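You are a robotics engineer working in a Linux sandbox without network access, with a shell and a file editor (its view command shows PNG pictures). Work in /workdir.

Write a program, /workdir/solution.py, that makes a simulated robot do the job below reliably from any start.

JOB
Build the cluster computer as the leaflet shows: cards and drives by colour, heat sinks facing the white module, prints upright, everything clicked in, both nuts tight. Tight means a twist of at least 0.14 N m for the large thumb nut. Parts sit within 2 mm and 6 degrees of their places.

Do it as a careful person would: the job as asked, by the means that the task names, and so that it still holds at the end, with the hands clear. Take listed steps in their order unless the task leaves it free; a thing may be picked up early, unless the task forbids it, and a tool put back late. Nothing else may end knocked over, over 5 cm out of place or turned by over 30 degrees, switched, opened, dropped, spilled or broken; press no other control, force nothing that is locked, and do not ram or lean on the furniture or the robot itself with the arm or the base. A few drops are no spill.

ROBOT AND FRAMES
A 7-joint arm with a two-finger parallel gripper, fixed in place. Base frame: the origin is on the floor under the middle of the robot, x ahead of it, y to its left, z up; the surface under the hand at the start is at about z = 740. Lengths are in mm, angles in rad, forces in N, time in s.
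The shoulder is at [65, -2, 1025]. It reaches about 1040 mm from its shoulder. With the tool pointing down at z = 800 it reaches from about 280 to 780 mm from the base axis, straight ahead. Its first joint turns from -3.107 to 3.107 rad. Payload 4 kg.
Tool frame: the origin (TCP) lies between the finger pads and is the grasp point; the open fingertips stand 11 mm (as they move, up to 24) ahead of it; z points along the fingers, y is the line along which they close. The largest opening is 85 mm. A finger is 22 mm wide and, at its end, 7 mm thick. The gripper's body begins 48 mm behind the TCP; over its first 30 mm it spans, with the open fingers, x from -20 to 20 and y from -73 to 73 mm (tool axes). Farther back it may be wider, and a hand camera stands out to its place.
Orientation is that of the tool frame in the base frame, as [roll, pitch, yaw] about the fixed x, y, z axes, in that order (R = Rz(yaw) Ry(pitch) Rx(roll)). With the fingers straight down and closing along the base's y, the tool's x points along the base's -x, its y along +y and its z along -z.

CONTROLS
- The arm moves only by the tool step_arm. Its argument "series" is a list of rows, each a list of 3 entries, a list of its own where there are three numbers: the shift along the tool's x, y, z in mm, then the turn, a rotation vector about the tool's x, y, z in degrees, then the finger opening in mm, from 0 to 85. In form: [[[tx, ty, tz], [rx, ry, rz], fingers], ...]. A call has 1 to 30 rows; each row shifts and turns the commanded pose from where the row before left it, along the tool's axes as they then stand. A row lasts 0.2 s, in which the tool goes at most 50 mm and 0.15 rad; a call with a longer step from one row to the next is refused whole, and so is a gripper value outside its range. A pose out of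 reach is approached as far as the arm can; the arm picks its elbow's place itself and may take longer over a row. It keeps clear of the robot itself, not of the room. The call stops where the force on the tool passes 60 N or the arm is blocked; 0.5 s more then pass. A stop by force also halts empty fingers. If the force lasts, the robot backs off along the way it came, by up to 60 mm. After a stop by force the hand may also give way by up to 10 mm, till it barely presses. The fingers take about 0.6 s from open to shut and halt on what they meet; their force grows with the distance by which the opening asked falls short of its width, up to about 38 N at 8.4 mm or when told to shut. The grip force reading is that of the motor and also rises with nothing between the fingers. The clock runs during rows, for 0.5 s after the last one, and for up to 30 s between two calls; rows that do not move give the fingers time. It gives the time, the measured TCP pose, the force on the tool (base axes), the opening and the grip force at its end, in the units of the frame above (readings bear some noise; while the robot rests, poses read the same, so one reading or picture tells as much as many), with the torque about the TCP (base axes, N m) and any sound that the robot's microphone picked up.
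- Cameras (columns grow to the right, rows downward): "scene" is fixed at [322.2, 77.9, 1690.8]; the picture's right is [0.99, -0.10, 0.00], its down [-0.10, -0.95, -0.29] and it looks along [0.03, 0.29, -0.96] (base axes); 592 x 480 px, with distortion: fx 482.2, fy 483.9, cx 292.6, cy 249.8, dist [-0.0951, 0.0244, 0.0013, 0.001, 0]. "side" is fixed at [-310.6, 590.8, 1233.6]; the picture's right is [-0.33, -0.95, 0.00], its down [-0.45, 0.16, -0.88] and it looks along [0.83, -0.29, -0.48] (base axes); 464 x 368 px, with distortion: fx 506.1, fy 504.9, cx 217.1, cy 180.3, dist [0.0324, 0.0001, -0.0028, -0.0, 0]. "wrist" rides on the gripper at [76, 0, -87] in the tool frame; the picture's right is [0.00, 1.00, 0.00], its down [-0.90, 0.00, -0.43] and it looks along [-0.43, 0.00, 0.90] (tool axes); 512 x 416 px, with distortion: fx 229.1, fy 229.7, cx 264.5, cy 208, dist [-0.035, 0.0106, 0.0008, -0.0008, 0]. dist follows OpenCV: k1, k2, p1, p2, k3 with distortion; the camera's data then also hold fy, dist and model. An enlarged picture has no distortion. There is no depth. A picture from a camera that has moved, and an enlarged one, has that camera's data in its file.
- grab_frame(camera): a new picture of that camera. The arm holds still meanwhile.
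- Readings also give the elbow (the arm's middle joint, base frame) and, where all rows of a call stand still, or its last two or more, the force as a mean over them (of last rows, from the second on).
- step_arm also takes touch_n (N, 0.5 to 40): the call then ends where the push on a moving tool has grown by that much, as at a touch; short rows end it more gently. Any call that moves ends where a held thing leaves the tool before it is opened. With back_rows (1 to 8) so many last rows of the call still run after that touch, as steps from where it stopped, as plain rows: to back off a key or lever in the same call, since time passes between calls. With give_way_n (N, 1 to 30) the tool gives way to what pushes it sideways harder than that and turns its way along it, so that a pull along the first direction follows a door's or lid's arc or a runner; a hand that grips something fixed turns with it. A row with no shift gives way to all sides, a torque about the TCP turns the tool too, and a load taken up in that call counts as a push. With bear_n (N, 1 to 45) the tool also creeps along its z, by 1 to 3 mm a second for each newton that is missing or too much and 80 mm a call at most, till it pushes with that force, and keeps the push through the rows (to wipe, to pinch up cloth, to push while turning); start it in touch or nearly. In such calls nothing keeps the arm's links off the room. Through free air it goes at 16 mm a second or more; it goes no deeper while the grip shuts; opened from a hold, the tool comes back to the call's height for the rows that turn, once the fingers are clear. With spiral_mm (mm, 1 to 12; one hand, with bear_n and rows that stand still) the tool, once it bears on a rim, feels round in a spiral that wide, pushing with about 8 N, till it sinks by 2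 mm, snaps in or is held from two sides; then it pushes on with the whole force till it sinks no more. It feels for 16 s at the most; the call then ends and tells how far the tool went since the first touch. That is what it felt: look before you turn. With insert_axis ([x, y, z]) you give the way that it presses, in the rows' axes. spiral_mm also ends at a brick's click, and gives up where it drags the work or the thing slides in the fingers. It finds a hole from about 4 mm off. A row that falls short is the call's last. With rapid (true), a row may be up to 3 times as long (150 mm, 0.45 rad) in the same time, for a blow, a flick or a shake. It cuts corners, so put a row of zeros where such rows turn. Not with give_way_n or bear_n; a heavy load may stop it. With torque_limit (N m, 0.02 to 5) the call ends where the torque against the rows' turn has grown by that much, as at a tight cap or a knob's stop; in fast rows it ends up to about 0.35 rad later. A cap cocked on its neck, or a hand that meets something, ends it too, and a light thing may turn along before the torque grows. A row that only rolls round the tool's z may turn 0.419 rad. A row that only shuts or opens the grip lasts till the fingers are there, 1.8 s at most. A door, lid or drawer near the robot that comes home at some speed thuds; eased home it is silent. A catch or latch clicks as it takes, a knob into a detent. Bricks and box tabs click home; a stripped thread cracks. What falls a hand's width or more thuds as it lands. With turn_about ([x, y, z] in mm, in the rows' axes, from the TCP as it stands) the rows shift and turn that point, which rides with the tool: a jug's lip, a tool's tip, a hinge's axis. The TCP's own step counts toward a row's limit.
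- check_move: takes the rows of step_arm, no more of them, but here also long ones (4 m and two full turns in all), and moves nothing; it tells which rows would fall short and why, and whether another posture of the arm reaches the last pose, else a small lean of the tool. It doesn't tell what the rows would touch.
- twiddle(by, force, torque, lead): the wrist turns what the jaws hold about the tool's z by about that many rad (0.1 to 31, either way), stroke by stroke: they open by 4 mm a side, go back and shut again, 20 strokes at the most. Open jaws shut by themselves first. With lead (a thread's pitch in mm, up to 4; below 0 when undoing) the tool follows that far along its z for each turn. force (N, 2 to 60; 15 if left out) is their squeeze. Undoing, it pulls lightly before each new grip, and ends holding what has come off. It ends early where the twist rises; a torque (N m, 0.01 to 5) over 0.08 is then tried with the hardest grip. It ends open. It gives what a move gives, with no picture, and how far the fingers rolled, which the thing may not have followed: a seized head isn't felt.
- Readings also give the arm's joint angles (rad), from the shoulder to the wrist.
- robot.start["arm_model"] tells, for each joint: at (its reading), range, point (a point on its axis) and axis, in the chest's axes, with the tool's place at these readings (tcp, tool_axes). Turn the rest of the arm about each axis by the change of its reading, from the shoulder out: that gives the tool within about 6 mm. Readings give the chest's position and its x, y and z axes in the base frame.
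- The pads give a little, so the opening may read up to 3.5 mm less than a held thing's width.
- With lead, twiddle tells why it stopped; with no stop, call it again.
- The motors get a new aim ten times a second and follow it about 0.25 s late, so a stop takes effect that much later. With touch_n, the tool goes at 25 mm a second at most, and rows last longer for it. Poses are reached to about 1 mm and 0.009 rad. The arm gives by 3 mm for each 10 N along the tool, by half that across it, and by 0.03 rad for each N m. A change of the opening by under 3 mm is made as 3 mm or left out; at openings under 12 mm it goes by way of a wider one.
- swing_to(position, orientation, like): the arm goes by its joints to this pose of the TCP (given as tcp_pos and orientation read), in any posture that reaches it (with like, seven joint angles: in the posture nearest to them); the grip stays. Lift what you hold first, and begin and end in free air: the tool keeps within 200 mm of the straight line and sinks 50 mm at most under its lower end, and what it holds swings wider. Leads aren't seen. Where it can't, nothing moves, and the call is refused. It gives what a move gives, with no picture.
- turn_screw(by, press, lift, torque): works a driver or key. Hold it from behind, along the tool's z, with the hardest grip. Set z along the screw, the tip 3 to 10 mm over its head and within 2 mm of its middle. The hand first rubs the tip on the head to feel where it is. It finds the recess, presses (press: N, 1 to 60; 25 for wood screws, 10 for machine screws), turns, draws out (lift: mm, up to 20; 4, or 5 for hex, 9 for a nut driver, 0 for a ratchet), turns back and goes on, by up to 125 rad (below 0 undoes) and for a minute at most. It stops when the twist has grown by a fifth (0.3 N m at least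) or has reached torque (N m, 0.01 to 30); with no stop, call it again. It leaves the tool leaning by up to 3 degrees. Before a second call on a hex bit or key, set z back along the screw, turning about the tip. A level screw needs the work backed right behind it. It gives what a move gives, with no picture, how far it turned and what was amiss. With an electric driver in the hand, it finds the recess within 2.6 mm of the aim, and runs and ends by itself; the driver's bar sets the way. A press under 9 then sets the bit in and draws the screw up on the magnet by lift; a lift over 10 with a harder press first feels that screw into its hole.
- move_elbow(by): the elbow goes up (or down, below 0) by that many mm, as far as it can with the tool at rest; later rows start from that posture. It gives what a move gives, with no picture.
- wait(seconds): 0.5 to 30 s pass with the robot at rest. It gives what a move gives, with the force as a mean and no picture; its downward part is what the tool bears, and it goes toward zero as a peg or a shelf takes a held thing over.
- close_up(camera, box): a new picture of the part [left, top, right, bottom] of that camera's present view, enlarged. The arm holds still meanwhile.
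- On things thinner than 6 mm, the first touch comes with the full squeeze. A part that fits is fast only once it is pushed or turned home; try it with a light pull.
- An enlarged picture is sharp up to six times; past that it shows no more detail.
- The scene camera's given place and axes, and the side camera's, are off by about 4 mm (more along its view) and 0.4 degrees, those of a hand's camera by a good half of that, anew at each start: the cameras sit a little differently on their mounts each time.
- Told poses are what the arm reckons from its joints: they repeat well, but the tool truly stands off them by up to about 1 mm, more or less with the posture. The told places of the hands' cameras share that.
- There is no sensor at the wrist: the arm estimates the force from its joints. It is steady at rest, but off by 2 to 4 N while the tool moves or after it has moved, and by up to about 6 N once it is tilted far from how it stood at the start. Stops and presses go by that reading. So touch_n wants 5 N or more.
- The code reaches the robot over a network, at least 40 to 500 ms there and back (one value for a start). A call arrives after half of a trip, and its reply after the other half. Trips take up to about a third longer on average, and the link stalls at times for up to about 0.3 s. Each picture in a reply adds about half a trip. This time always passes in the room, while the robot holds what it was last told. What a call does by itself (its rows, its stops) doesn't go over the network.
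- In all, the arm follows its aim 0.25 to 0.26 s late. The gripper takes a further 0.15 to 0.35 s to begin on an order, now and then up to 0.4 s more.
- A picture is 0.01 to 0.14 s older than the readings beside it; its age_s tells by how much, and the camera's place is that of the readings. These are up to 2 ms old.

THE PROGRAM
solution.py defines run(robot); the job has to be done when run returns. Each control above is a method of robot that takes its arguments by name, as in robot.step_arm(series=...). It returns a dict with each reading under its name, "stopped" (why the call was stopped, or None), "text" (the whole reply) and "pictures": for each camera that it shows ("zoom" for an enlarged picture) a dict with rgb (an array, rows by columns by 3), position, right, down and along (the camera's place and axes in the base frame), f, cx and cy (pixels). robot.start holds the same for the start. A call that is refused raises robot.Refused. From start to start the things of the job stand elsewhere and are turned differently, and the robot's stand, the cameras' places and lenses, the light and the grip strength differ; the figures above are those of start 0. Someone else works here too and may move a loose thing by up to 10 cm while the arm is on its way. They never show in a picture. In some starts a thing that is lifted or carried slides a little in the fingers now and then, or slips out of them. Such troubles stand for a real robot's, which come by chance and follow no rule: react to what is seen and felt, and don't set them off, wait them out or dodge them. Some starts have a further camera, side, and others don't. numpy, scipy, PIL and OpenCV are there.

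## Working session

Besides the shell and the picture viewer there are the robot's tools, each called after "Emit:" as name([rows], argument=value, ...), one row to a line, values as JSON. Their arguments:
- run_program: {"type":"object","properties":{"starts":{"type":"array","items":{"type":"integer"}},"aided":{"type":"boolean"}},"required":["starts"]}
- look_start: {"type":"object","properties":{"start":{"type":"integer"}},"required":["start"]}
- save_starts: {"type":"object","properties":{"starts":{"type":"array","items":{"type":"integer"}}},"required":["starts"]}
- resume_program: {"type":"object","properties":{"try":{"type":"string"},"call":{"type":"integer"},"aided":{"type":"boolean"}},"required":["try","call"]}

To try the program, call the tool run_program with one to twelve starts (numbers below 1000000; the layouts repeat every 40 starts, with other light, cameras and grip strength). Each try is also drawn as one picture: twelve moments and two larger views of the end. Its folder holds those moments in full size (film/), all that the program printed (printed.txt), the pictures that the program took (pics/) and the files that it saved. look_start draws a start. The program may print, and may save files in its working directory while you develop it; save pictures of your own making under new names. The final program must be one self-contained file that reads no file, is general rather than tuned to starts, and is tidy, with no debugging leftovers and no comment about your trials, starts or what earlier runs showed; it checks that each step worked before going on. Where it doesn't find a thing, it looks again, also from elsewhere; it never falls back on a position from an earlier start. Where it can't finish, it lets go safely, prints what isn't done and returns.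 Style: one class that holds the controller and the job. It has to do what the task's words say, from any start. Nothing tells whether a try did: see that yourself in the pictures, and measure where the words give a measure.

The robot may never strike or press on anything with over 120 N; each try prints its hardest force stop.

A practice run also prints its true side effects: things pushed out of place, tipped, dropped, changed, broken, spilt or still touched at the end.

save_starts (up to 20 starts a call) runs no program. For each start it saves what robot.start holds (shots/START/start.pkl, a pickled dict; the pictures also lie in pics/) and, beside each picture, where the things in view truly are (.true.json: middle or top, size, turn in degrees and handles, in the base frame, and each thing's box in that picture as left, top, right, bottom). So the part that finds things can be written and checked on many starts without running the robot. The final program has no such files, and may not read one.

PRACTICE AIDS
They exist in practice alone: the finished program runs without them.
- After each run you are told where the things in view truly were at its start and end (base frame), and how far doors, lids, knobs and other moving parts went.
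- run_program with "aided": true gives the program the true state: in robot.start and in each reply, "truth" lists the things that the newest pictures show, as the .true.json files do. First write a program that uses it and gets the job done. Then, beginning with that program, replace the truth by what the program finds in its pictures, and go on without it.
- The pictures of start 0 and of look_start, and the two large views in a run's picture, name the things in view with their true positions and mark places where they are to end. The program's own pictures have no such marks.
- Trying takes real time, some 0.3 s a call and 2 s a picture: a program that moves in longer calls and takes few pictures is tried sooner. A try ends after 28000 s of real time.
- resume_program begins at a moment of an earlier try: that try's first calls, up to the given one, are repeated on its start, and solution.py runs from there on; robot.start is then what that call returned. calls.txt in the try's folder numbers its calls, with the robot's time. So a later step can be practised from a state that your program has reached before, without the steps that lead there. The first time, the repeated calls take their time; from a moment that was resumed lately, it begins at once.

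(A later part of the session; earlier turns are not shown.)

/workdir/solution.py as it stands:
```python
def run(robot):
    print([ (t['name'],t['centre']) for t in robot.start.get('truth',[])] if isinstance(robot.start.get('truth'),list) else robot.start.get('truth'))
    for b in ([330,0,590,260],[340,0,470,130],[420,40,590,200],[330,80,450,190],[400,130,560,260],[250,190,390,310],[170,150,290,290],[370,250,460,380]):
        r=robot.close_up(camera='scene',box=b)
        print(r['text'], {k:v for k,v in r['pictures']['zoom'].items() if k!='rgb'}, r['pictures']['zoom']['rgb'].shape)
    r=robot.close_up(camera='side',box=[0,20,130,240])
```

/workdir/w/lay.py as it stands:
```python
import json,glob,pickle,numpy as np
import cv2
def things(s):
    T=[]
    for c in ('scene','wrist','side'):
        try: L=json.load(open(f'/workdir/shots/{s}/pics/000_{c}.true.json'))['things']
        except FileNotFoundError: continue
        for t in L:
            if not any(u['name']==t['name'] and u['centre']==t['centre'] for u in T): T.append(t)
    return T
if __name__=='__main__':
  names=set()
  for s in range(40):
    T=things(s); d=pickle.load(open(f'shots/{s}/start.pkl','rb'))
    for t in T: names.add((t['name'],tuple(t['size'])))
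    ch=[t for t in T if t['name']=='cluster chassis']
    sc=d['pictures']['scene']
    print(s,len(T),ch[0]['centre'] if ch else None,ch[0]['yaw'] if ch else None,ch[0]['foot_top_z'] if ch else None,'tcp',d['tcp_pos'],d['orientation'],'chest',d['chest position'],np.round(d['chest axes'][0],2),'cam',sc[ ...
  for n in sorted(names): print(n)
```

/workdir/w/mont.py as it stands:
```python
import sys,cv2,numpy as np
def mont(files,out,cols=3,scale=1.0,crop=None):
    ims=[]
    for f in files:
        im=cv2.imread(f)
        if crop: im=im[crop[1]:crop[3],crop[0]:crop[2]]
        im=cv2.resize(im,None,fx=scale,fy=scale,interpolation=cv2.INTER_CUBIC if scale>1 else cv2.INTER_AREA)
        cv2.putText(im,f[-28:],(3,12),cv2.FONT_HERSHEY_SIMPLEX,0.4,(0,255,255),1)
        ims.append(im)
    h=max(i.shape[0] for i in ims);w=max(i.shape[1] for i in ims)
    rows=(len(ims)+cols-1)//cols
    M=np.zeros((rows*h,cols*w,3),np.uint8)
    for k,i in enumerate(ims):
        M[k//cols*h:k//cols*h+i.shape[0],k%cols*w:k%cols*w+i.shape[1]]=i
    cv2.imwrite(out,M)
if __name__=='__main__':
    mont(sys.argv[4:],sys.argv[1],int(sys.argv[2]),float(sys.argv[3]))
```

View /workdir/w/m.png

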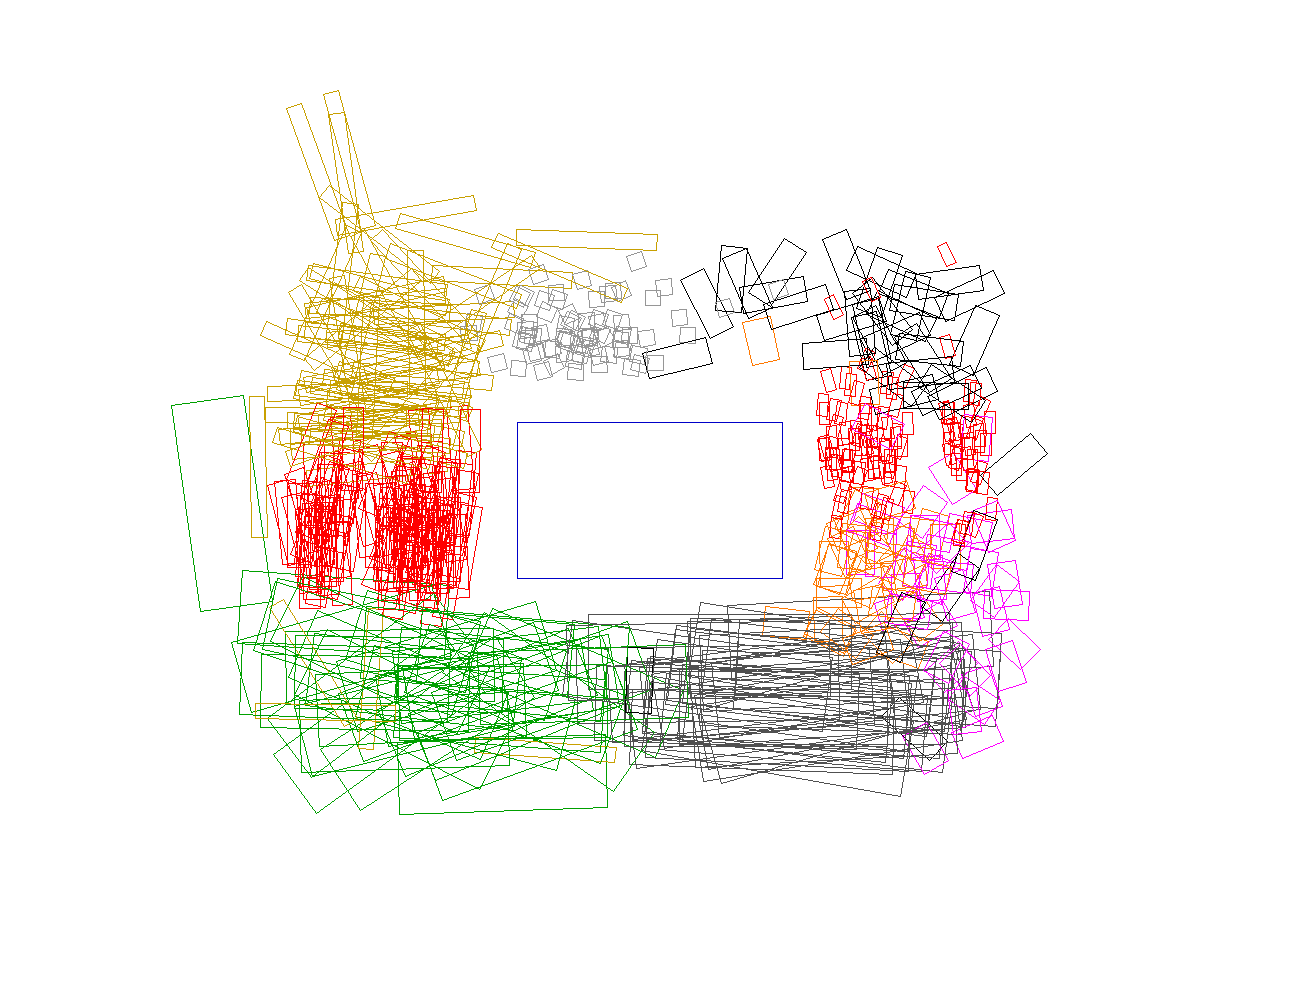

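View /workdir/w/m2.png

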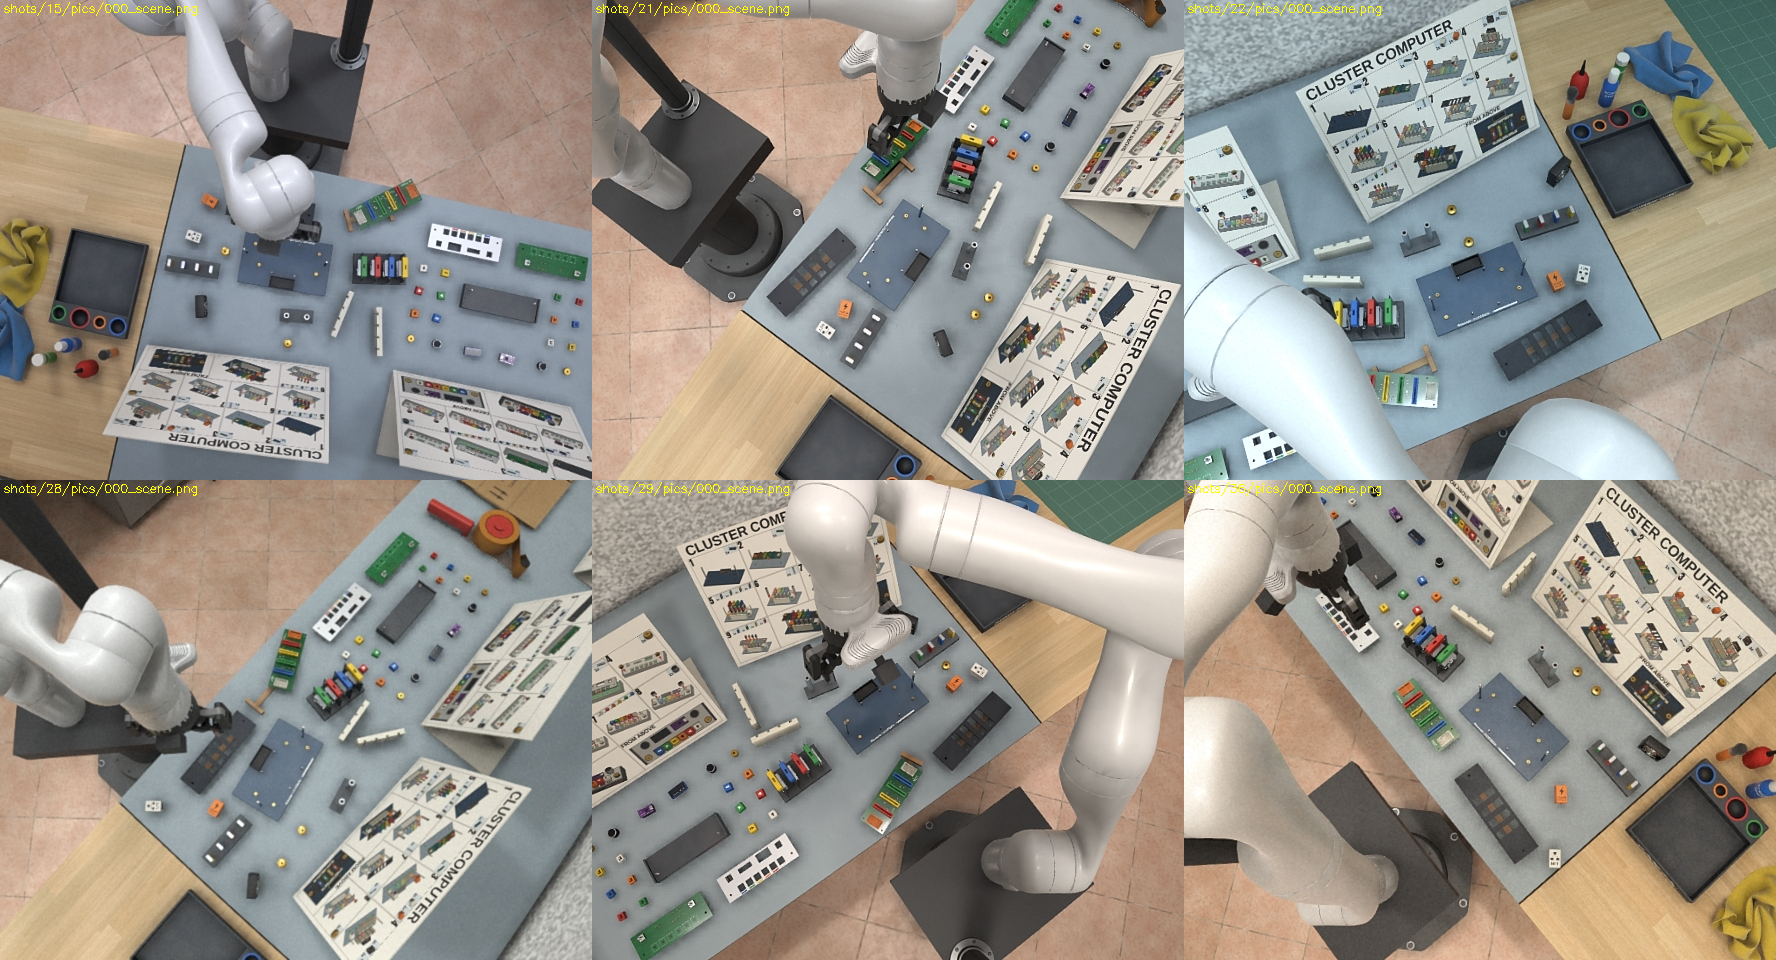

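```bash
cd /workdir; python3 - <<'E'
import sys; sys.path.insert(0,'w')
from lay import *
for s in range(40):
    for t in things(s):
        if t['tilt']!=0 or len(t)>7: print(s,t)
import collections
z=collections.defaultdict(set)
for s in range(40):
    for t in things(s): z[t['name']].add(tuple(t['foot_top_z']))
print(dict(z))
E
cat > w/base.py <<'E'
import numpy as np, cv2, time, os, sys, pickle
from scipy.spatial.transform import Rotation as Rot
def down(yaw):
    """tool pointing down, its x axis (camera side) along yaw"""
    c,s=np.cos(yaw),np.sin(yaw)
    return np.array([[c,s,0],[s,-c,0],[0,0,-1.]])
class B:
    def __init__(s,robot):
        s.robot=robot; s.r=robot.start; s.grip=85
    @property
    def p(s): return np.array(s.r['tcp_pos'],float)
    @property
    def R(s): return Rot.from_euler('xyz',s.r['orientation']).as_matrix()
    def rows(s,p,R,step=40,turn=0.14,p0=None,R0=None):
        p0=s.p if p0 is None else p0; R0=s.R if R0 is None else R0
        rv=Rot.from_matrix(R0.T@R).as_rotvec()
        n=max(1,int(np.ceil(max(np.linalg.norm(p-p0)/step,np.linalg.norm(rv)/turn))))
        out=[];Rc=R0
        for i in range(n):
            out.append([(Rc.T@(p-p0)/n).tolist(),np.degrees(rv/n).tolist(),float(s.grip)])
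            Rc=Rc@Rot.from_rotvec(rv/n).as_matrix()
        return out
    def go(s,p,R=None,step=40,turn=0.14,**kw):
        p=np.array(p,float); R=s.R if R is None else R
        rows=s.rows(p,R,step,turn)
        for i in range(0,len(rows),30):
            t=time.time()
            s.r=s.robot.step_arm(series=rows[i:i+30],**kw)
            if s.r['stopped']: print('STOP',s.r['stopped']); break
        print('go',p.round(1),'err',(s.p-p).round(1),np.degrees(Rot.from_matrix(R@s.R.T).as_rotvec()).round(2),'F',s.r['force'],'gap',s.r['finger_gap'],'t',s.r['clock'],list(s.r['pictures']),round(time.time()-t,1))
        return s.r
    def aim(s,target,yaw,dist,tilt=0):
        """camera looks at target from the side yaw; tool pitched by tilt"""
        R=down(yaw)@Rot.from_rotvec([0,tilt,0]).as_matrix()
        cam=np.array([76,0,-87.]); al=np.array([-0.4298,0,0.903])
        return np.array(target)-R@(cam+al*dist),R
    def zoom(s,box,camera='wrist'):
        r=s.robot.close_up(camera=camera,box=[int(b) for b in box]); return r['pictures']['zoom']
    def zc(s,z,c=(264,208)):
        return s.zoom([c[0]-256/z,c[1]-208/z,c[0]+256/z,c[1]+208/z])
E
cat > w/mk.sh <<'E'
#!/bin/bash
cat /workdir/w/base.py - > /workdir/solution.py
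E
chmod +x w/mk.sh
w/mk.sh <<'E'
def run(robot):
    print(os.getcwd(),os.listdir('.'),os.cpu_count(),sys.version, [a for a in dir(robot) if a[0]!='_'])
    b=B(robot)
    a=np.radians(-37); ex=np.array([np.cos(a),np.sin(a),0]); ey=np.array([-np.sin(a),np.cos(a),0])
    C=np.array([410,380,745.])
    yaw=a-np.pi/2
    p,R=b.aim(C,yaw,300)
    b.go(p,R); print(b.r['text'])
    b.go(p,R)
    b.go(p+[0.5,0,0],R)
    b.go(p+[1,0,0],R)
    b.go(p+[3,0,0],R)
    r=robot.grab_frame(camera='wrist'); print(r['text'],list(r))
    t=time.time(); b.zc(2); print(time.time()-t)
    p,R=b.aim(C+ey*290+ex*50+[0,0,110],yaw,260,tilt=-0.35)
    b.go(p,R)
    r=robot.grab_frame(camera='wrist')
    for y in (100,170,240):
        for x in (130,220,310,400):
            b.zc(4.5,(x,y))
E
```

```text
3 {'name': 'green backplane', 'centre': [147.0, 566.0, 754.0], 'size': [160.0, 56.0, 13.0], 'yaw': 138.0, 'tilt': 6, 'foot_top_z': [740.0, 769.0], 'box': [152, 246, 236, 289]}
5 {'name': 'green backplane', 'centre': [105.0, 409.0, 757.0], 'size': [160.0, 56.0, 13.0], 'yaw': -16.0, 'tilt': 8, 'foot_top_z': [740.0, 775.0], 'box': [160, 228, 233, 264]}
7 {'name': 'green backplane', 'centre': [173.0, 432.0, 756.0], 'size': [160.0, 56.0, 13.0], 'yaw': 137.0, 'tilt': 7, 'foot_top_z': [740.0, 771.0], 'box': [251, 319, 313, 410]}
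10 {'name': 'green backplane', 'centre': [235.0, 289.0, 757.0], 'size': [160.0, 56.0, 13.0], 'yaw': 110.0, 'tilt': 7, 'foot_top_z': [740.0, 774.0], 'box': [240, 262, 327, 341]}
11 {'name': 'green backplane', 'centre': [60.0, 408.0, 752.0], 'size': [160.0, 56.0, 13.0], 'yaw': -47.0, 'tilt': 13, 'foot_top_z': [740.0, 765.0], 'box': [198, 268, 277, 338]}
13 {'name': 'green backplane', 'centre': [285.0, 376.0, 758.0], 'size': [160.0, 56.0, 13.0], 'yaw': -43.0, 'tilt': 5, 'foot_top_z': [745.0, 771.0], 'box': [221, 312, 305, 352]}
14 {'name': 'green backplane', 'centre': [39.0, 750.0, 756.0], 'size': [160.0, 56.0, 13.0], 'yaw': 57.0, 'tilt': 14, 'foot_top_z': [740.0, 772.0], 'box': [160, 172, 215, 252]}
15 {'name': 'green backplane', 'centre': [291.0, 327.0, 758.0], 'size': [160.0, 56.0, 13.0], 'yaw': -51.0, 'tilt': 5, 'foot_top_z': [745.0, 772.0], 'box': [350, 178, 422, 231]}
17 {'name': 'green backplane', 'centre': [112.0, 476.0, 755.0], 'size': [160.0, 56.0, 13.0], 'yaw': 133.0, 'tilt': 7, 'foot_top_z': [740.0, 771.0], 'box': [316, 186, 391, 223]}
19 {'name': 'green backplane', 'centre': [149.0, 419.0, 757.0], 'size': [160.0, 56.0, 13.0], 'yaw': 113.0, 'tilt': 11, 'foot_top_z': [740.0, 774.0], 'box': [233, 298, 311, 341]}
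20 {'name': 'green backplane', 'centre': [119.0, 549.0, 754.0], 'size': [160.0, 56.0, 13.0], 'yaw': -10.0, 'tilt': 5, 'foot_top_z': [740.0, 768.0], 'box': [152, 211, 221, 239]}
21 {'name': 'green backplane', 'centre': [406.0, 351.0, 755.0], 'size': [160.0, 56.0, 13.0], 'yaw': -97.0, 'tilt': 19, 'foot_top_z': [740.0, 770.0], 'box': [269, 118, 337, 182]}
22 {'name': 'green backplane', 'centre': [351.0, 176.0, 756.0], 'size': [160.0, 56.0, 13.0], 'yaw': -116.0, 'tilt': 7, 'foot_top_z': [740.0, 773.0], 'box': [183, 371, 255, 408]}
25 {'name': 'green backplane', 'centre': [197.0, 412.0, 757.0], 'size': [160.0, 56.0, 13.0], 'yaw': -20.0, 'tilt': 7, 'foot_top_z': [740.0, 774.0], 'box': [291, 294, 332, 383]}
28 {'name': 'green backplane', 'centre': [-16.0, 537.0, 755.0], 'size': [160.0, 56.0, 13.0], 'yaw': -19.0, 'tilt': 6, 'foot_top_z': [740.0, 770.0], 'box': [267, 148, 307, 212]}
29 {'name': 'green backplane', 'centre': [306.0, 110.0, 758.0], 'size': [160.0, 56.0, 13.0], 'yaw': -68.0, 'tilt': 5, 'foot_top_z': [745.0, 771.0], 'box': [268, 278, 331, 355]}
33 {'name': 'green backplane', 'centre': [100.0, 506.0, 755.0], 'size': [160.0, 56.0, 13.0], 'yaw': 133.0, 'tilt': 6, 'foot_top_z': [740.0, 770.0], 'box': [166, 173, 232, 237]}
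34 {'name': 'green backplane', 'centre': [135.0, 390.0, 756.0], 'size': [160.0, 56.0, 13.0], 'yaw': 137.0, 'tilt': 7, 'foot_top_z': [740.0, 772.0], 'box': [277, 242, 338, 312]}
37 {'name': 'green backplane', 'centre': [142.0, 466.0, 756.0], 'size': [160.0, 56.0, 13.0], 'yaw': -52.0, 'tilt': 7, 'foot_top_z': [740.0, 772.0], 'box': [184, 332, 267, 406]}
38 {'name': 'green backplane', 'centre': [80.0, 450.0, 758.0], 'size': [160.0, 56.0, 13.0], 'yaw': 127.0, 'tilt': 8, 'foot_top_z': [740.0, 776.0], 'box': [190, 164, 237, 235]}
39 {'name': 'green backplane', 'centre': [88.0, 553.0, 755.0], 'size': [160.0, 56.0, 13.0], 'yaw': 146.0, 'tilt': 6, 'foot_top_z': [740.0, 770.0], 'box': [174, 329, 264, 384]}
{'cluster chassis': {(740.0, 838.0)}, 'cream card guide': {(740.0, 781.0)}, 'cooling fan': {(740.0, 790.0)}, 'silver pillar': {(748.0, 822.0)}, 'black top plate': {(752.0, 756.0)}, 'green backplane': {(740.0, 770.0), (740.0, 773.0), (752.0, 765.0), (740.0, 776.0), (745.0, 772.0), (740.0, 772.0), (740.0, 769.0), (740.0, 775.0), (740.0, 765.0), (740.0, 768.0), (745.0, 771.0), (740.0, 771.0), (740.0, 774.0)}, 'orange power module': {(740.0, 768.0)}, 'white network module': {(740.0, 768.0)}, 'red compute card': {(744.0, 820.0)}, 'red flash drive': {(745.0, 780.0)}, 'yellow compute card': {(744.0, 820.0)}, 'yellow flash drive': {(745.0, 780.0)}, 'green compute card': {(744.0, 820.0)}, 'green flash drive': {(745.0, 780.0)}}
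```

Emit:
run_program(starts=[0])

```text
start 0: the program ran to its end; ended at 8 s after 21 calls; force stops 0; side effects: none; picture: runs/004_start0/film.png
truly, at the start (base frame, mm): cluster chassis middle [410.0, 380.0, 789.0], turned -37.0 degrees; cream card guide middle [370.0, 590.0, 760.0], turned -34.0 degrees; cream card guide middle [417.0, 625.0, 760.0], turned -53.0 degrees; cooling fan middle [581.0, 449.0, 765.0], turned 153.0 degrees; silver pillar middle [480.0, 526.0, 785.0], turned -31.0 degrees; silver pillar middle [517.0, 504.0, 785.0], turned -31.0 degrees; black top plate middle [361.0, 217.0, 754.0], turned -39.0 degrees; green backplane middle [208.0, 372.0, 758.0], turned 160.0 degrees; orange power module middle [532.0, 217.0, 754.0], turned 60.0 degrees; white network module middle [518.0, 138.0, 754.0], turned 94.0 degrees; red compute card middle [268.0, 486.0, 782.0], turned -42.0 degrees; red flash drive middle [569.0, 284.0, 763.0], turned -42.0 degrees; yellow compute card middle [223.0, 527.0, 782.0], turned -42.0 degrees; yellow flash drive middle [617.0, 242.0, 763.0], turned -42.0 degrees; green compute card middle [290.0, 466.0, 782.0], turned -42.0 degrees; green flash drive middle [545.0, 306.0, 763.0], turned -42.0 degrees
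truly, at the end (base frame, mm): cluster chassis middle [410.0, 380.0, 789.0], turned -37.0 degrees; cream card guide middle [370.0, 590.0, 760.0], turned -34.0 degrees; cream card guide middle [417.0, 625.0, 760.0], turned -53.0 degrees; cooling fan middle [581.0, 449.0, 765.0], turned 153.0 degrees; silver pillar middle [480.0, 526.0, 785.0], turned -31.0 degrees; silver pillar middle [517.0, 504.0, 785.0], turned -31.0 degrees; black top plate middle [361.0, 217.0, 754.0], turned -39.0 degrees; green backplane middle [208.0, 372.0, 758.0], turned 160.0 degrees; orange power module middle [532.0, 217.0, 754.0], turned 60.0 degrees; white network module middle [518.0, 138.0, 754.0], turned 94.0 degrees; red compute card middle [268.0, 486.0, 782.0], turned -42.0 degrees; red flash drive middle [569.0, 284.0, 763.0], turned -42.0 degrees; yellow compute card middle [223.0, 527.0, 782.0], turned -42.0 degrees; yellow flash drive middle [617.0, 242.0, 763.0], turned -42.0 degrees; green compute card middle [290.0, 466.0, 782.0], turned -42.0 degrees; green flash drive middle [545.0, 306.0, 763.0], turned -42.0 degrees
/workdir/runs/004_start0 ['.link', 'solution.py', 'printed.txt', 'pics'] 2 3.13.15 (main, Aug  5 2026, 12:25:43) [GCC 15.3.0] ['Refused', 'start']
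go [378.1 337.7 928.9] err [0.2 0.2 1.4] [-0.08 -0.2  -0.2 ] F [-1.3, 0.2, 0.8] gap 85.2 t 2.1 [] 1.0
clock: 2.1
tcp_pos: [378.3, 337.9, 930.3]
orientation: [3.138, -0.001, -2.213]
force: [-1.3, 0.2, 0.8]
wrist_torque: [-0.16, -0.05, 0.05]
finger_gap: 85.2
grasp_force: 0.1
joint angles: [0.548, 0.515, -0.398, 1.611, 0.216, 1.063, 3.065]
elbow: [238.1, 102.0, 1392.0]
joints allow a turn about the tool's z of: [6.283, -0.698]
chest position: [0.0, 0.1, 1024.9]
chest axes: [[1.0, 0.0, 0.0], [0.0, 1.0, 0.0], [0.0, 0.0, 1.0]]
go [378.1 337.7 928.9] err [-0.4 -0.5 -0.8] [ 0.19  0.26 -0.03] F [-1.0, 1.7, 2.1] gap 85.2 t 2.8 [] 0.4
go [378.6 337.7 928.9] err [0.7 1.  0.2] [-0.31 -0.03  0.31] F [-1.8, 0.1, -0.1] gap 85.2 t 3.6 [] 0.4
go [379.1 337.7 928.9] err [-0.5 -0.6 -0.7] [ 0.19 -0.03 -0.2 ] F [-0.1, 0.7, 0.9] gap 85.2 t 4.3 [] 0.4
go [381.1 337.7 928.9] err [-0.  -0.6  0.2] [-0.02 -0.03  0.08] F [-0.7, -1.6, 0.4] gap 85.2 t 5.1 [] 0.5
taken ['stopped', 'text', 'taken', 'pictures']
0.6341185569763184
go [573.8 514.2 981.6] err [0.  0.9 0. ] [ 0.28 -0.59 -0.03] F [0.0, -0.6, -0.7] gap 85.2 t 7.2 [] 1.1
```

```bash
cd /workdir; ls runs/004_start0/pics/*.png | xargs -n1 basename | tr '\n' ' '; python3 w/mont.py w/m.png 4 0.9 $(ls runs/004_start0/pics/*.png | tail -n +4)
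```

```text
000_scene.png 000_side.png 000_wrist.png 007_wrist.png 008_zoom.png 010_wrist.png 011_zoom.png 012_zoom.png 013_zoom.png 014_zoom.png 015_zoom.png 016_zoom.png 017_zoom.png 018_zoom.png 019_zoom.png 020_zoom.png 021_zoom.png 022_zoom.png 
```

View /workdir/w/m.png

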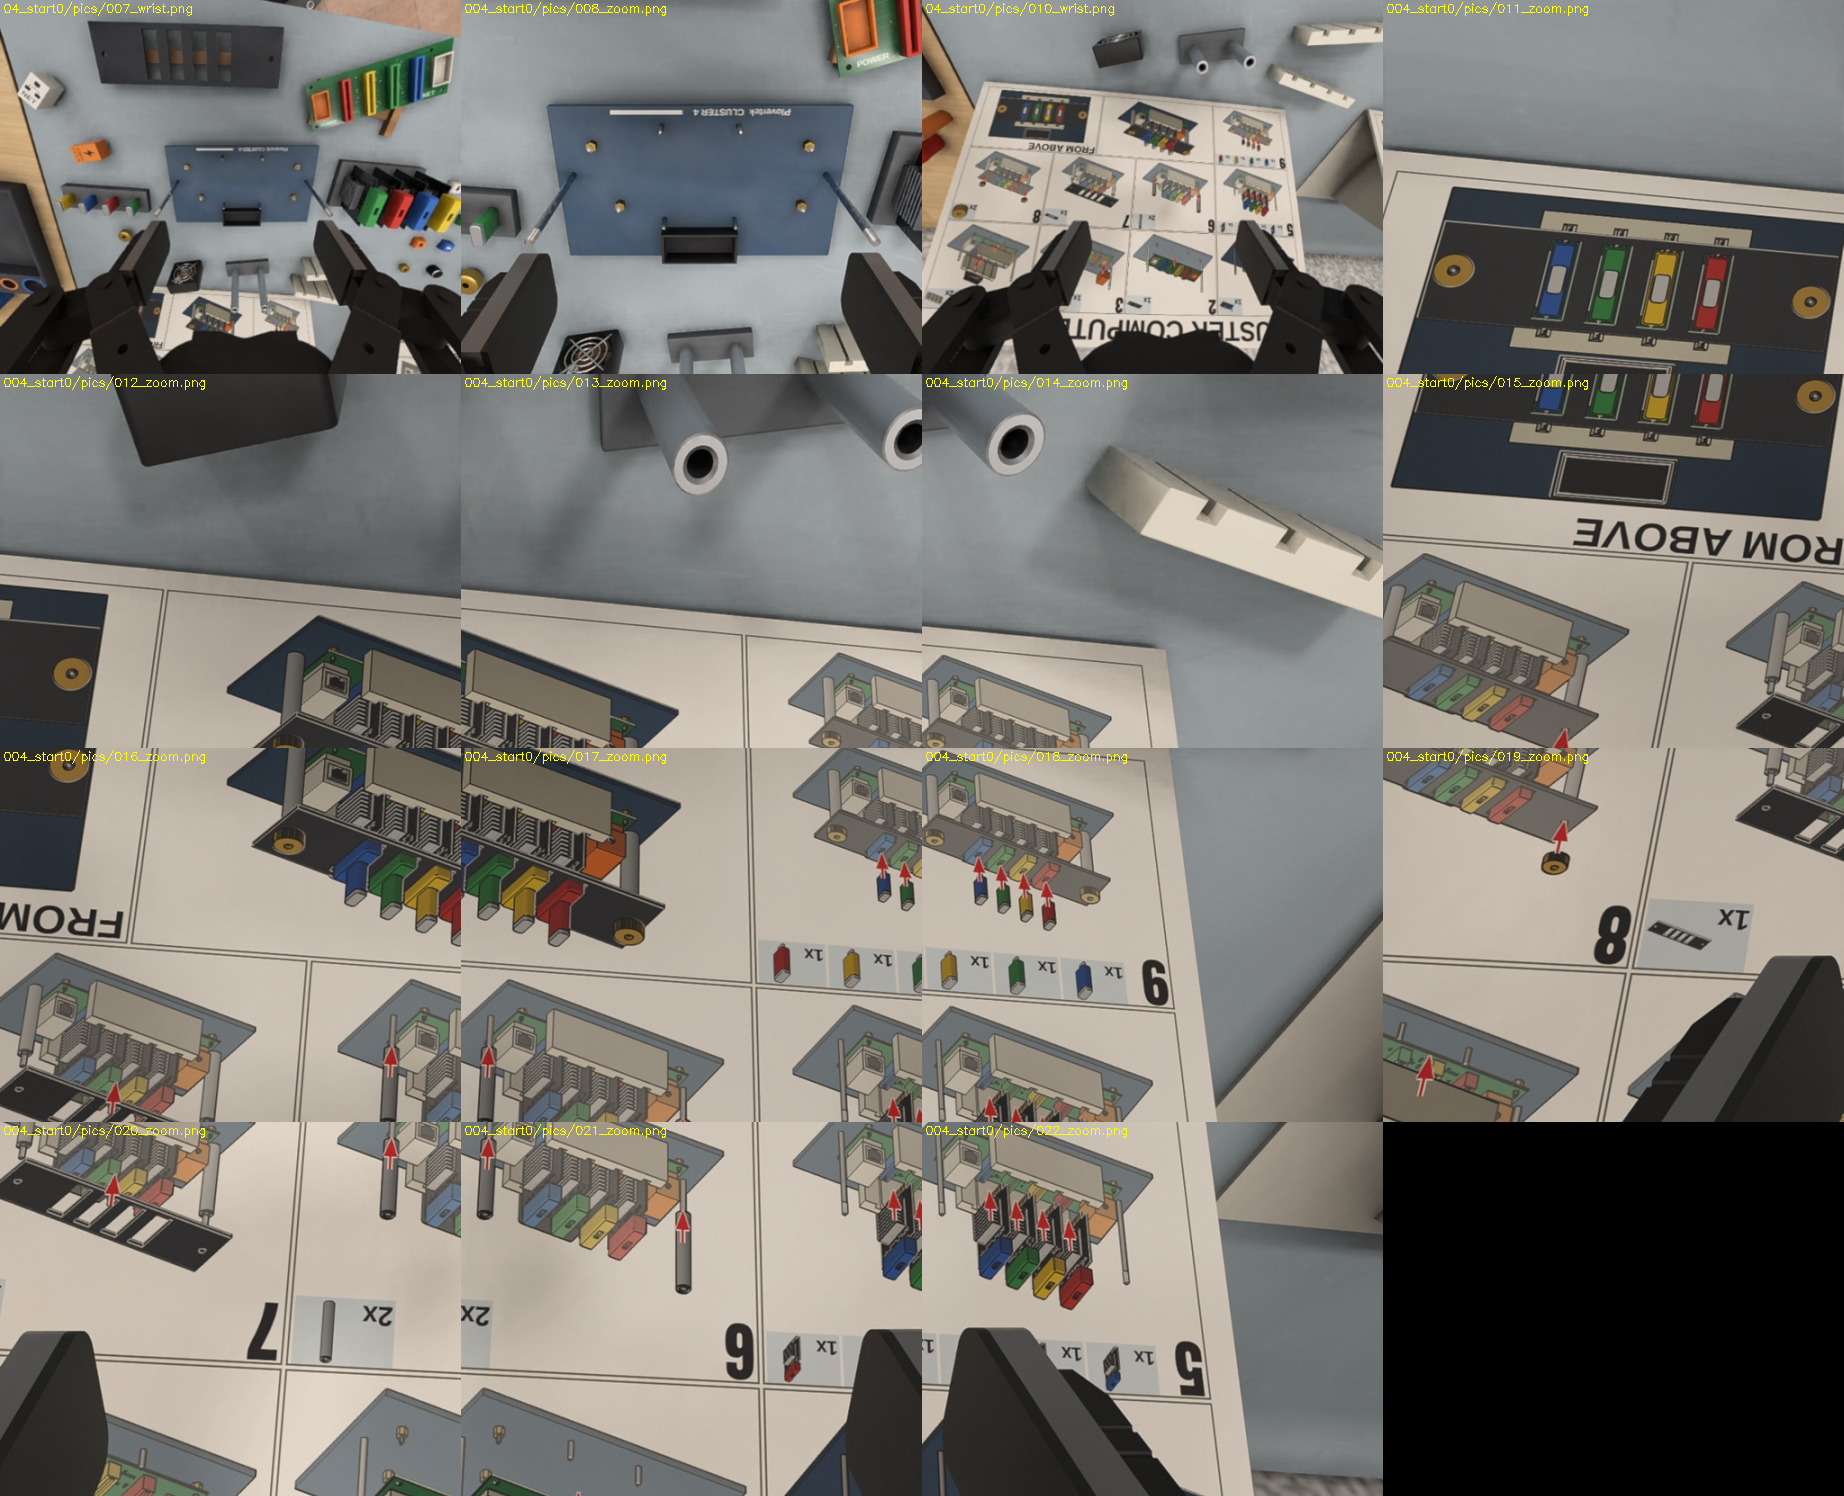

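```bash
cd /workdir; w/mk.sh <<'E'
def proj(pic,P):
    d=np.array(P)-pic['position']
    return np.array([pic['cx']+pic['f']*(d@pic['right'])/(d@pic['along']),pic['cy']+pic['f']*(d@pic['down'])/(d@pic['along'])])
def run(robot):
    b=B(robot)
    a=np.radians(-37); ex=np.array([np.cos(a),np.sin(a),0]); ey=np.array([-np.sin(a),np.cos(a),0])
    C=np.array([410,380,745.])
    yaw=a-np.pi/2
    p,R=b.aim(C+ey*380+ex*50+[0,0,200],yaw,300,tilt=-0.6)
    b.go(p,R)
    r=robot.grab_frame(camera='wrist')
    for y in (160,215):
        for x in (165,225,290,360):
            b.zc(6,(x,y))
    shots=[]
    p,R=b.aim(C,yaw,350)
    b.go(p,R)
    items={'chassis':([410,380,750],200,260),'guide':([390,605,765],150,260),'fan':([581,449,765],70,230),'pillar':([498,515,790],100,260),'plate':([361,217,754],200,230),'back':([208,372,758],170,230),
      'orange':([532,217,754],50,200),'white':([518,138,754],50,200),'cards':([256,496,790],150,240),'drives':([581,274,760],130,220),'nut':([590,345,745],80,210)}
    for yw in (yaw,yaw-np.pi/2,yaw-np.pi,yaw-1.5*np.pi):
      for k,(c,size,dist) in items.items():
        p,R=b.aim(c,yw,dist+20)
        if yw<yaw-3 and k in('guide',): continue
        b.go([b.p[0],b.p[1],960]); b.go([p[0],p[1],960],R); b.go(p,R)
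        z=min(6,416/(size*1.15*229/(dist+20)))
        shots.append((k,yw,b.zc(z),b.r))
    pickle.dump(shots,open('shots.pkl','wb'))
E
```

```text
(no output)
```

Emit:
run_program(starts=[0])

```text
start 0: the program ran to its end; ended at 208 s after 179 calls; force stops 0; side effects: none; picture: runs/005_start0/film.png
truly, at the start (base frame, mm): cluster chassis middle [410.0, 380.0, 789.0], turned -37.0 degrees; cream card guide middle [370.0, 590.0, 760.0], turned -34.0 degrees; cream card guide middle [417.0, 625.0, 760.0], turned -53.0 degrees; cooling fan middle [581.0, 449.0, 765.0], turned 153.0 degrees; silver pillar middle [480.0, 526.0, 785.0], turned -31.0 degrees; silver pillar middle [517.0, 504.0, 785.0], turned -31.0 degrees; black top plate middle [361.0, 217.0, 754.0], turned -39.0 degrees; green backplane middle [208.0, 372.0, 758.0], turned 160.0 degrees; orange power module middle [532.0, 217.0, 754.0], turned 60.0 degrees; white network module middle [518.0, 138.0, 754.0], turned 94.0 degrees; red compute card middle [268.0, 486.0, 782.0], turned -42.0 degrees; red flash drive middle [569.0, 284.0, 763.0], turned -42.0 degrees; yellow compute card middle [223.0, 527.0, 782.0], turned -42.0 degrees; yellow flash drive middle [617.0, 242.0, 763.0], turned -42.0 degrees; green compute card middle [290.0, 466.0, 782.0], turned -42.0 degrees; green flash drive middle [545.0, 306.0, 763.0], turned -42.0 degrees
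truly, at the end (base frame, mm): cluster chassis middle [410.0, 380.0, 789.0], turned -37.0 degrees; cream card guide middle [370.0, 590.0, 760.0], turned -34.0 degrees; cream card guide middle [417.0, 625.0, 760.0], turned -53.0 degrees; cooling fan middle [581.0, 449.0, 765.0], turned 153.0 degrees; silver pillar middle [480.0, 526.0, 785.0], turned -31.0 degrees; silver pillar middle [517.0, 504.0, 785.0], turned -31.0 degrees; black top plate middle [361.0, 217.0, 754.0], turned -39.0 degrees; green backplane middle [208.0, 372.0, 758.0], turned 160.0 degrees; orange power module middle [532.0, 217.0, 754.0], turned 60.0 degrees; white network module middle [518.0, 138.0, 754.0], turned 94.0 degrees; red compute card middle [268.0, 486.0, 782.0], turned -42.0 degrees; red flash drive middle [569.0, 284.0, 763.0], turned -42.0 degrees; yellow compute card middle [223.0, 527.0, 782.0], turned -42.0 degrees; yellow flash drive middle [617.0, 242.0, 763.0], turned -42.0 degrees; green compute card middle [290.0, 466.0, 782.0], turned -42.0 degrees; green flash drive middle [545.0, 306.0, 763.0], turned -42.0 degrees
] F [-1.0, -1.2, 0.2] gap 85.2 t 173.0 [] 1.6
go [533.4 488.3 960. ] err [1.3 1.8 0.6] [ 0.26 -0.19  0.01] F [-0.5, 1.1, -0.5] gap 85.2 t 174.4 [] 0.7
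go [533.4 488.3 955.8] err [ 0.2 -0.6  0.5] [ 0.19 -0.28  0.01] F [0.1, 0.2, 1.0] gap 85.2 t 175.1 [] 0.5
go [533.6 487.7 960. ] err [-0.2  0.3 -0.7] [0. 0. 0.] F [-0.6, 0.1, 0.1] gap 85.2 t 175.9 [] 0.5
go [386.1 198.1 960. ] err [-0.5 -0.8 -1.2] [-0.12  0.38  0.01] F [-0.3, -0.1, 0.8] gap 85.2 t 178.5 [] 1.6
go [386.1 198.1 892.8] err [1.2 0.5 0.2] [ 0.07 -0.05  0.01] F [-0.9, 0.5, -0.2] gap 85.2 t 180.2 [] 1.6
go [387.3 198.6 960. ] err [-0.2 -0.4 -0.6] [-0.03  0.17 -0.  ] F [0.2, -0.2, -1.4] gap 85.2 t 181.4 [] 0.7
go [233.1 353.1 960. ] err [-0.5  0.1  0.8] [0.21 0.13 0.01] F [-0.6, 0.2, 0.8] gap 85.2 t 183.1 [] 1.2
go [233.1 353.1 896.8] err [ 0.4  0.  -0.4] [-0.24 -0.47  0.01] F [0.5, -0.9, -1.2] gap 85.2 t 184.1 [] 0.7
go [233.5 353.1 960. ] err [-0.7  0.4  0.3] [-0.1   0.08  0.  ] F [-0.8, -0.3, 0.3] gap 85.2 t 185.9 [] 1.1
go [546.8 205.8 960. ] err [-0.4  0.9  0. ] [ 0.02 -0.01 -0.33] F [-1.1, -0.7, 0.9] gap 85.2 t 188.2 [] 1.4
go [546.8 205.8 865.7] err [ 0.1 -0.1  0.5] [-0.22 -0.05  0.3 ] F [-1.4, -0.5, 0.0] gap 85.2 t 189.4 [] 1.4
go [546.9 205.7 960. ] err [ 0.  -0.3  0.6] [-0.1   0.15  0.  ] F [-0.4, 0.1, 0.0] gap 85.2 t 190.6 [] 0.8
go [532.8 126.8 960. ] err [-0.3  0.4  0.2] [ 0.12  0.12 -0.22] F [-0.3, -0.3, -1.9] gap 85.2 t 191.6 [] 0.6
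go [532.8 126.8 865.7] err [ 0.1 -0.2  0. ] [ 0.37 -0.14  0.19] F [-0.6, -0.7, -0.2] gap 85.2 t 192.8 [] 0.7
go [532.9 126.6 960. ] err [ 0.3 -0.7  0.1] [-0.05  0.03 -0.  ] F [-1.2, 0.5, 0.8] gap 85.2 t 194.1 [] 0.7
go [284.5 474.5 960. ] err [ 0.2 -0.6  1.3] [-0.1  -0.07 -0.1 ] F [0.3, 0.5, 0.6] gap 85.2 t 197.6 [] 2.3
go [284.5 474.5 937.8] err [ 0.3  0.4 -0.6] [ 0.   -0.15 -0.1 ] F [-1.5, -0.1, -0.8] gap 85.2 t 198.3 [] 0.8
go [284.8 474.9 960. ] err [ 0.3 -1.1  0.7] [-0.15  0.11 -0.11] F [-1.5, 1.3, 1.1] gap 85.2 t 199.1 [] 0.5
go [602.7 257.7 960. ] err [-2.6  0.2  0.9] [-0.03  0.31  0.18] F [-0.6, 0.3, -1.1] gap 85.2 t 202.4 [] 2.4
go [602.7 257.7 889.7] err [ 0.7 -0.4 -0.9] [ 0.28 -0.07  0.19] F [-0.8, -0.2, -0.3] gap 85.2 t 204.2 [] 1.0
go [603.4 257.3 960. ] err [0.1 0.  0.4] [-0.25 -0.24 -0.06] F [-1.3, 0.1, -0.3] gap 85.2 t 205.2 [] 0.7
go [608.3 331.2 960. ] err [-0.2 -0.3 -0.1] [ 0.14  0.04 -0.27] F [-0.9, -0.5, -1.0] gap 85.2 t 206.5 [] 0.8
go [608.3 331.2 865.7] err [0.7 0.3 1.2] [-0.23  0.03  0.3 ] F [0.0, 0.3, 0.1] gap 85.2 t 207.7 [] 0.7
```

```bash
cd /workdir; cat > w/show.py <<'E'
import pickle,sys,cv2,numpy as np
def tile(ims,cols,out='/workdir/w/m.png',scale=1.0,labels=None):
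    ims=[cv2.resize(np.ascontiguousarray(i[...,::-1]),None,fx=scale,fy=scale,interpolation=cv2.INTER_AREA if scale<1 else cv2.INTER_CUBIC) for i in ims]
    h=max(i.shape[0] for i in ims);w=max(i.shape[1] for i in ims)
    M=np.zeros(((len(ims)+cols-1)//cols*h,cols*w,3),np.uint8)
    for k,i in enumerate(ims):
        if labels: cv2.putText(i,str(labels[k]),(3,12),cv2.FONT_HERSHEY_SIMPLEX,0.45,(0,255,255),1)
        M[k//cols*h:k//cols*h+i.shape[0],k%cols*w:k%cols*w+i.shape[1]]=i
    cv2.imwrite(out,M)
E
python3 - <<'E'
import sys,glob; sys.path.insert(0,'/workdir/w')
from show import *
f=sorted(glob.glob('runs/005_start0/pics/*zoom.png'))[:8]
tile([cv2.imread(x)[::-1,::-1,::-1] for x in f[::-1]],4,scale=0.95)
S=pickle.load(open('runs/005_start0/shots.pkl','rb'))
def sh(keys,out):
    L=[(i,s) for k in keys for i,s in enumerate(S) if s[0]==k]
    tile([s[2]['rgb'] for i,s in L],4,out,0.95,[i for i,s in L])
sh(['chassis','back','plate','cards'],'w/m2.png')
sh(['fan','orange','white','guide'],'w/m3.png')
sh(['pillar','drives','nut'],'w/m4.png')
E
grep -c . runs/005_start0/printed.txt; grep STOP runs/005_start0/printed.txt
```

```text
128
```

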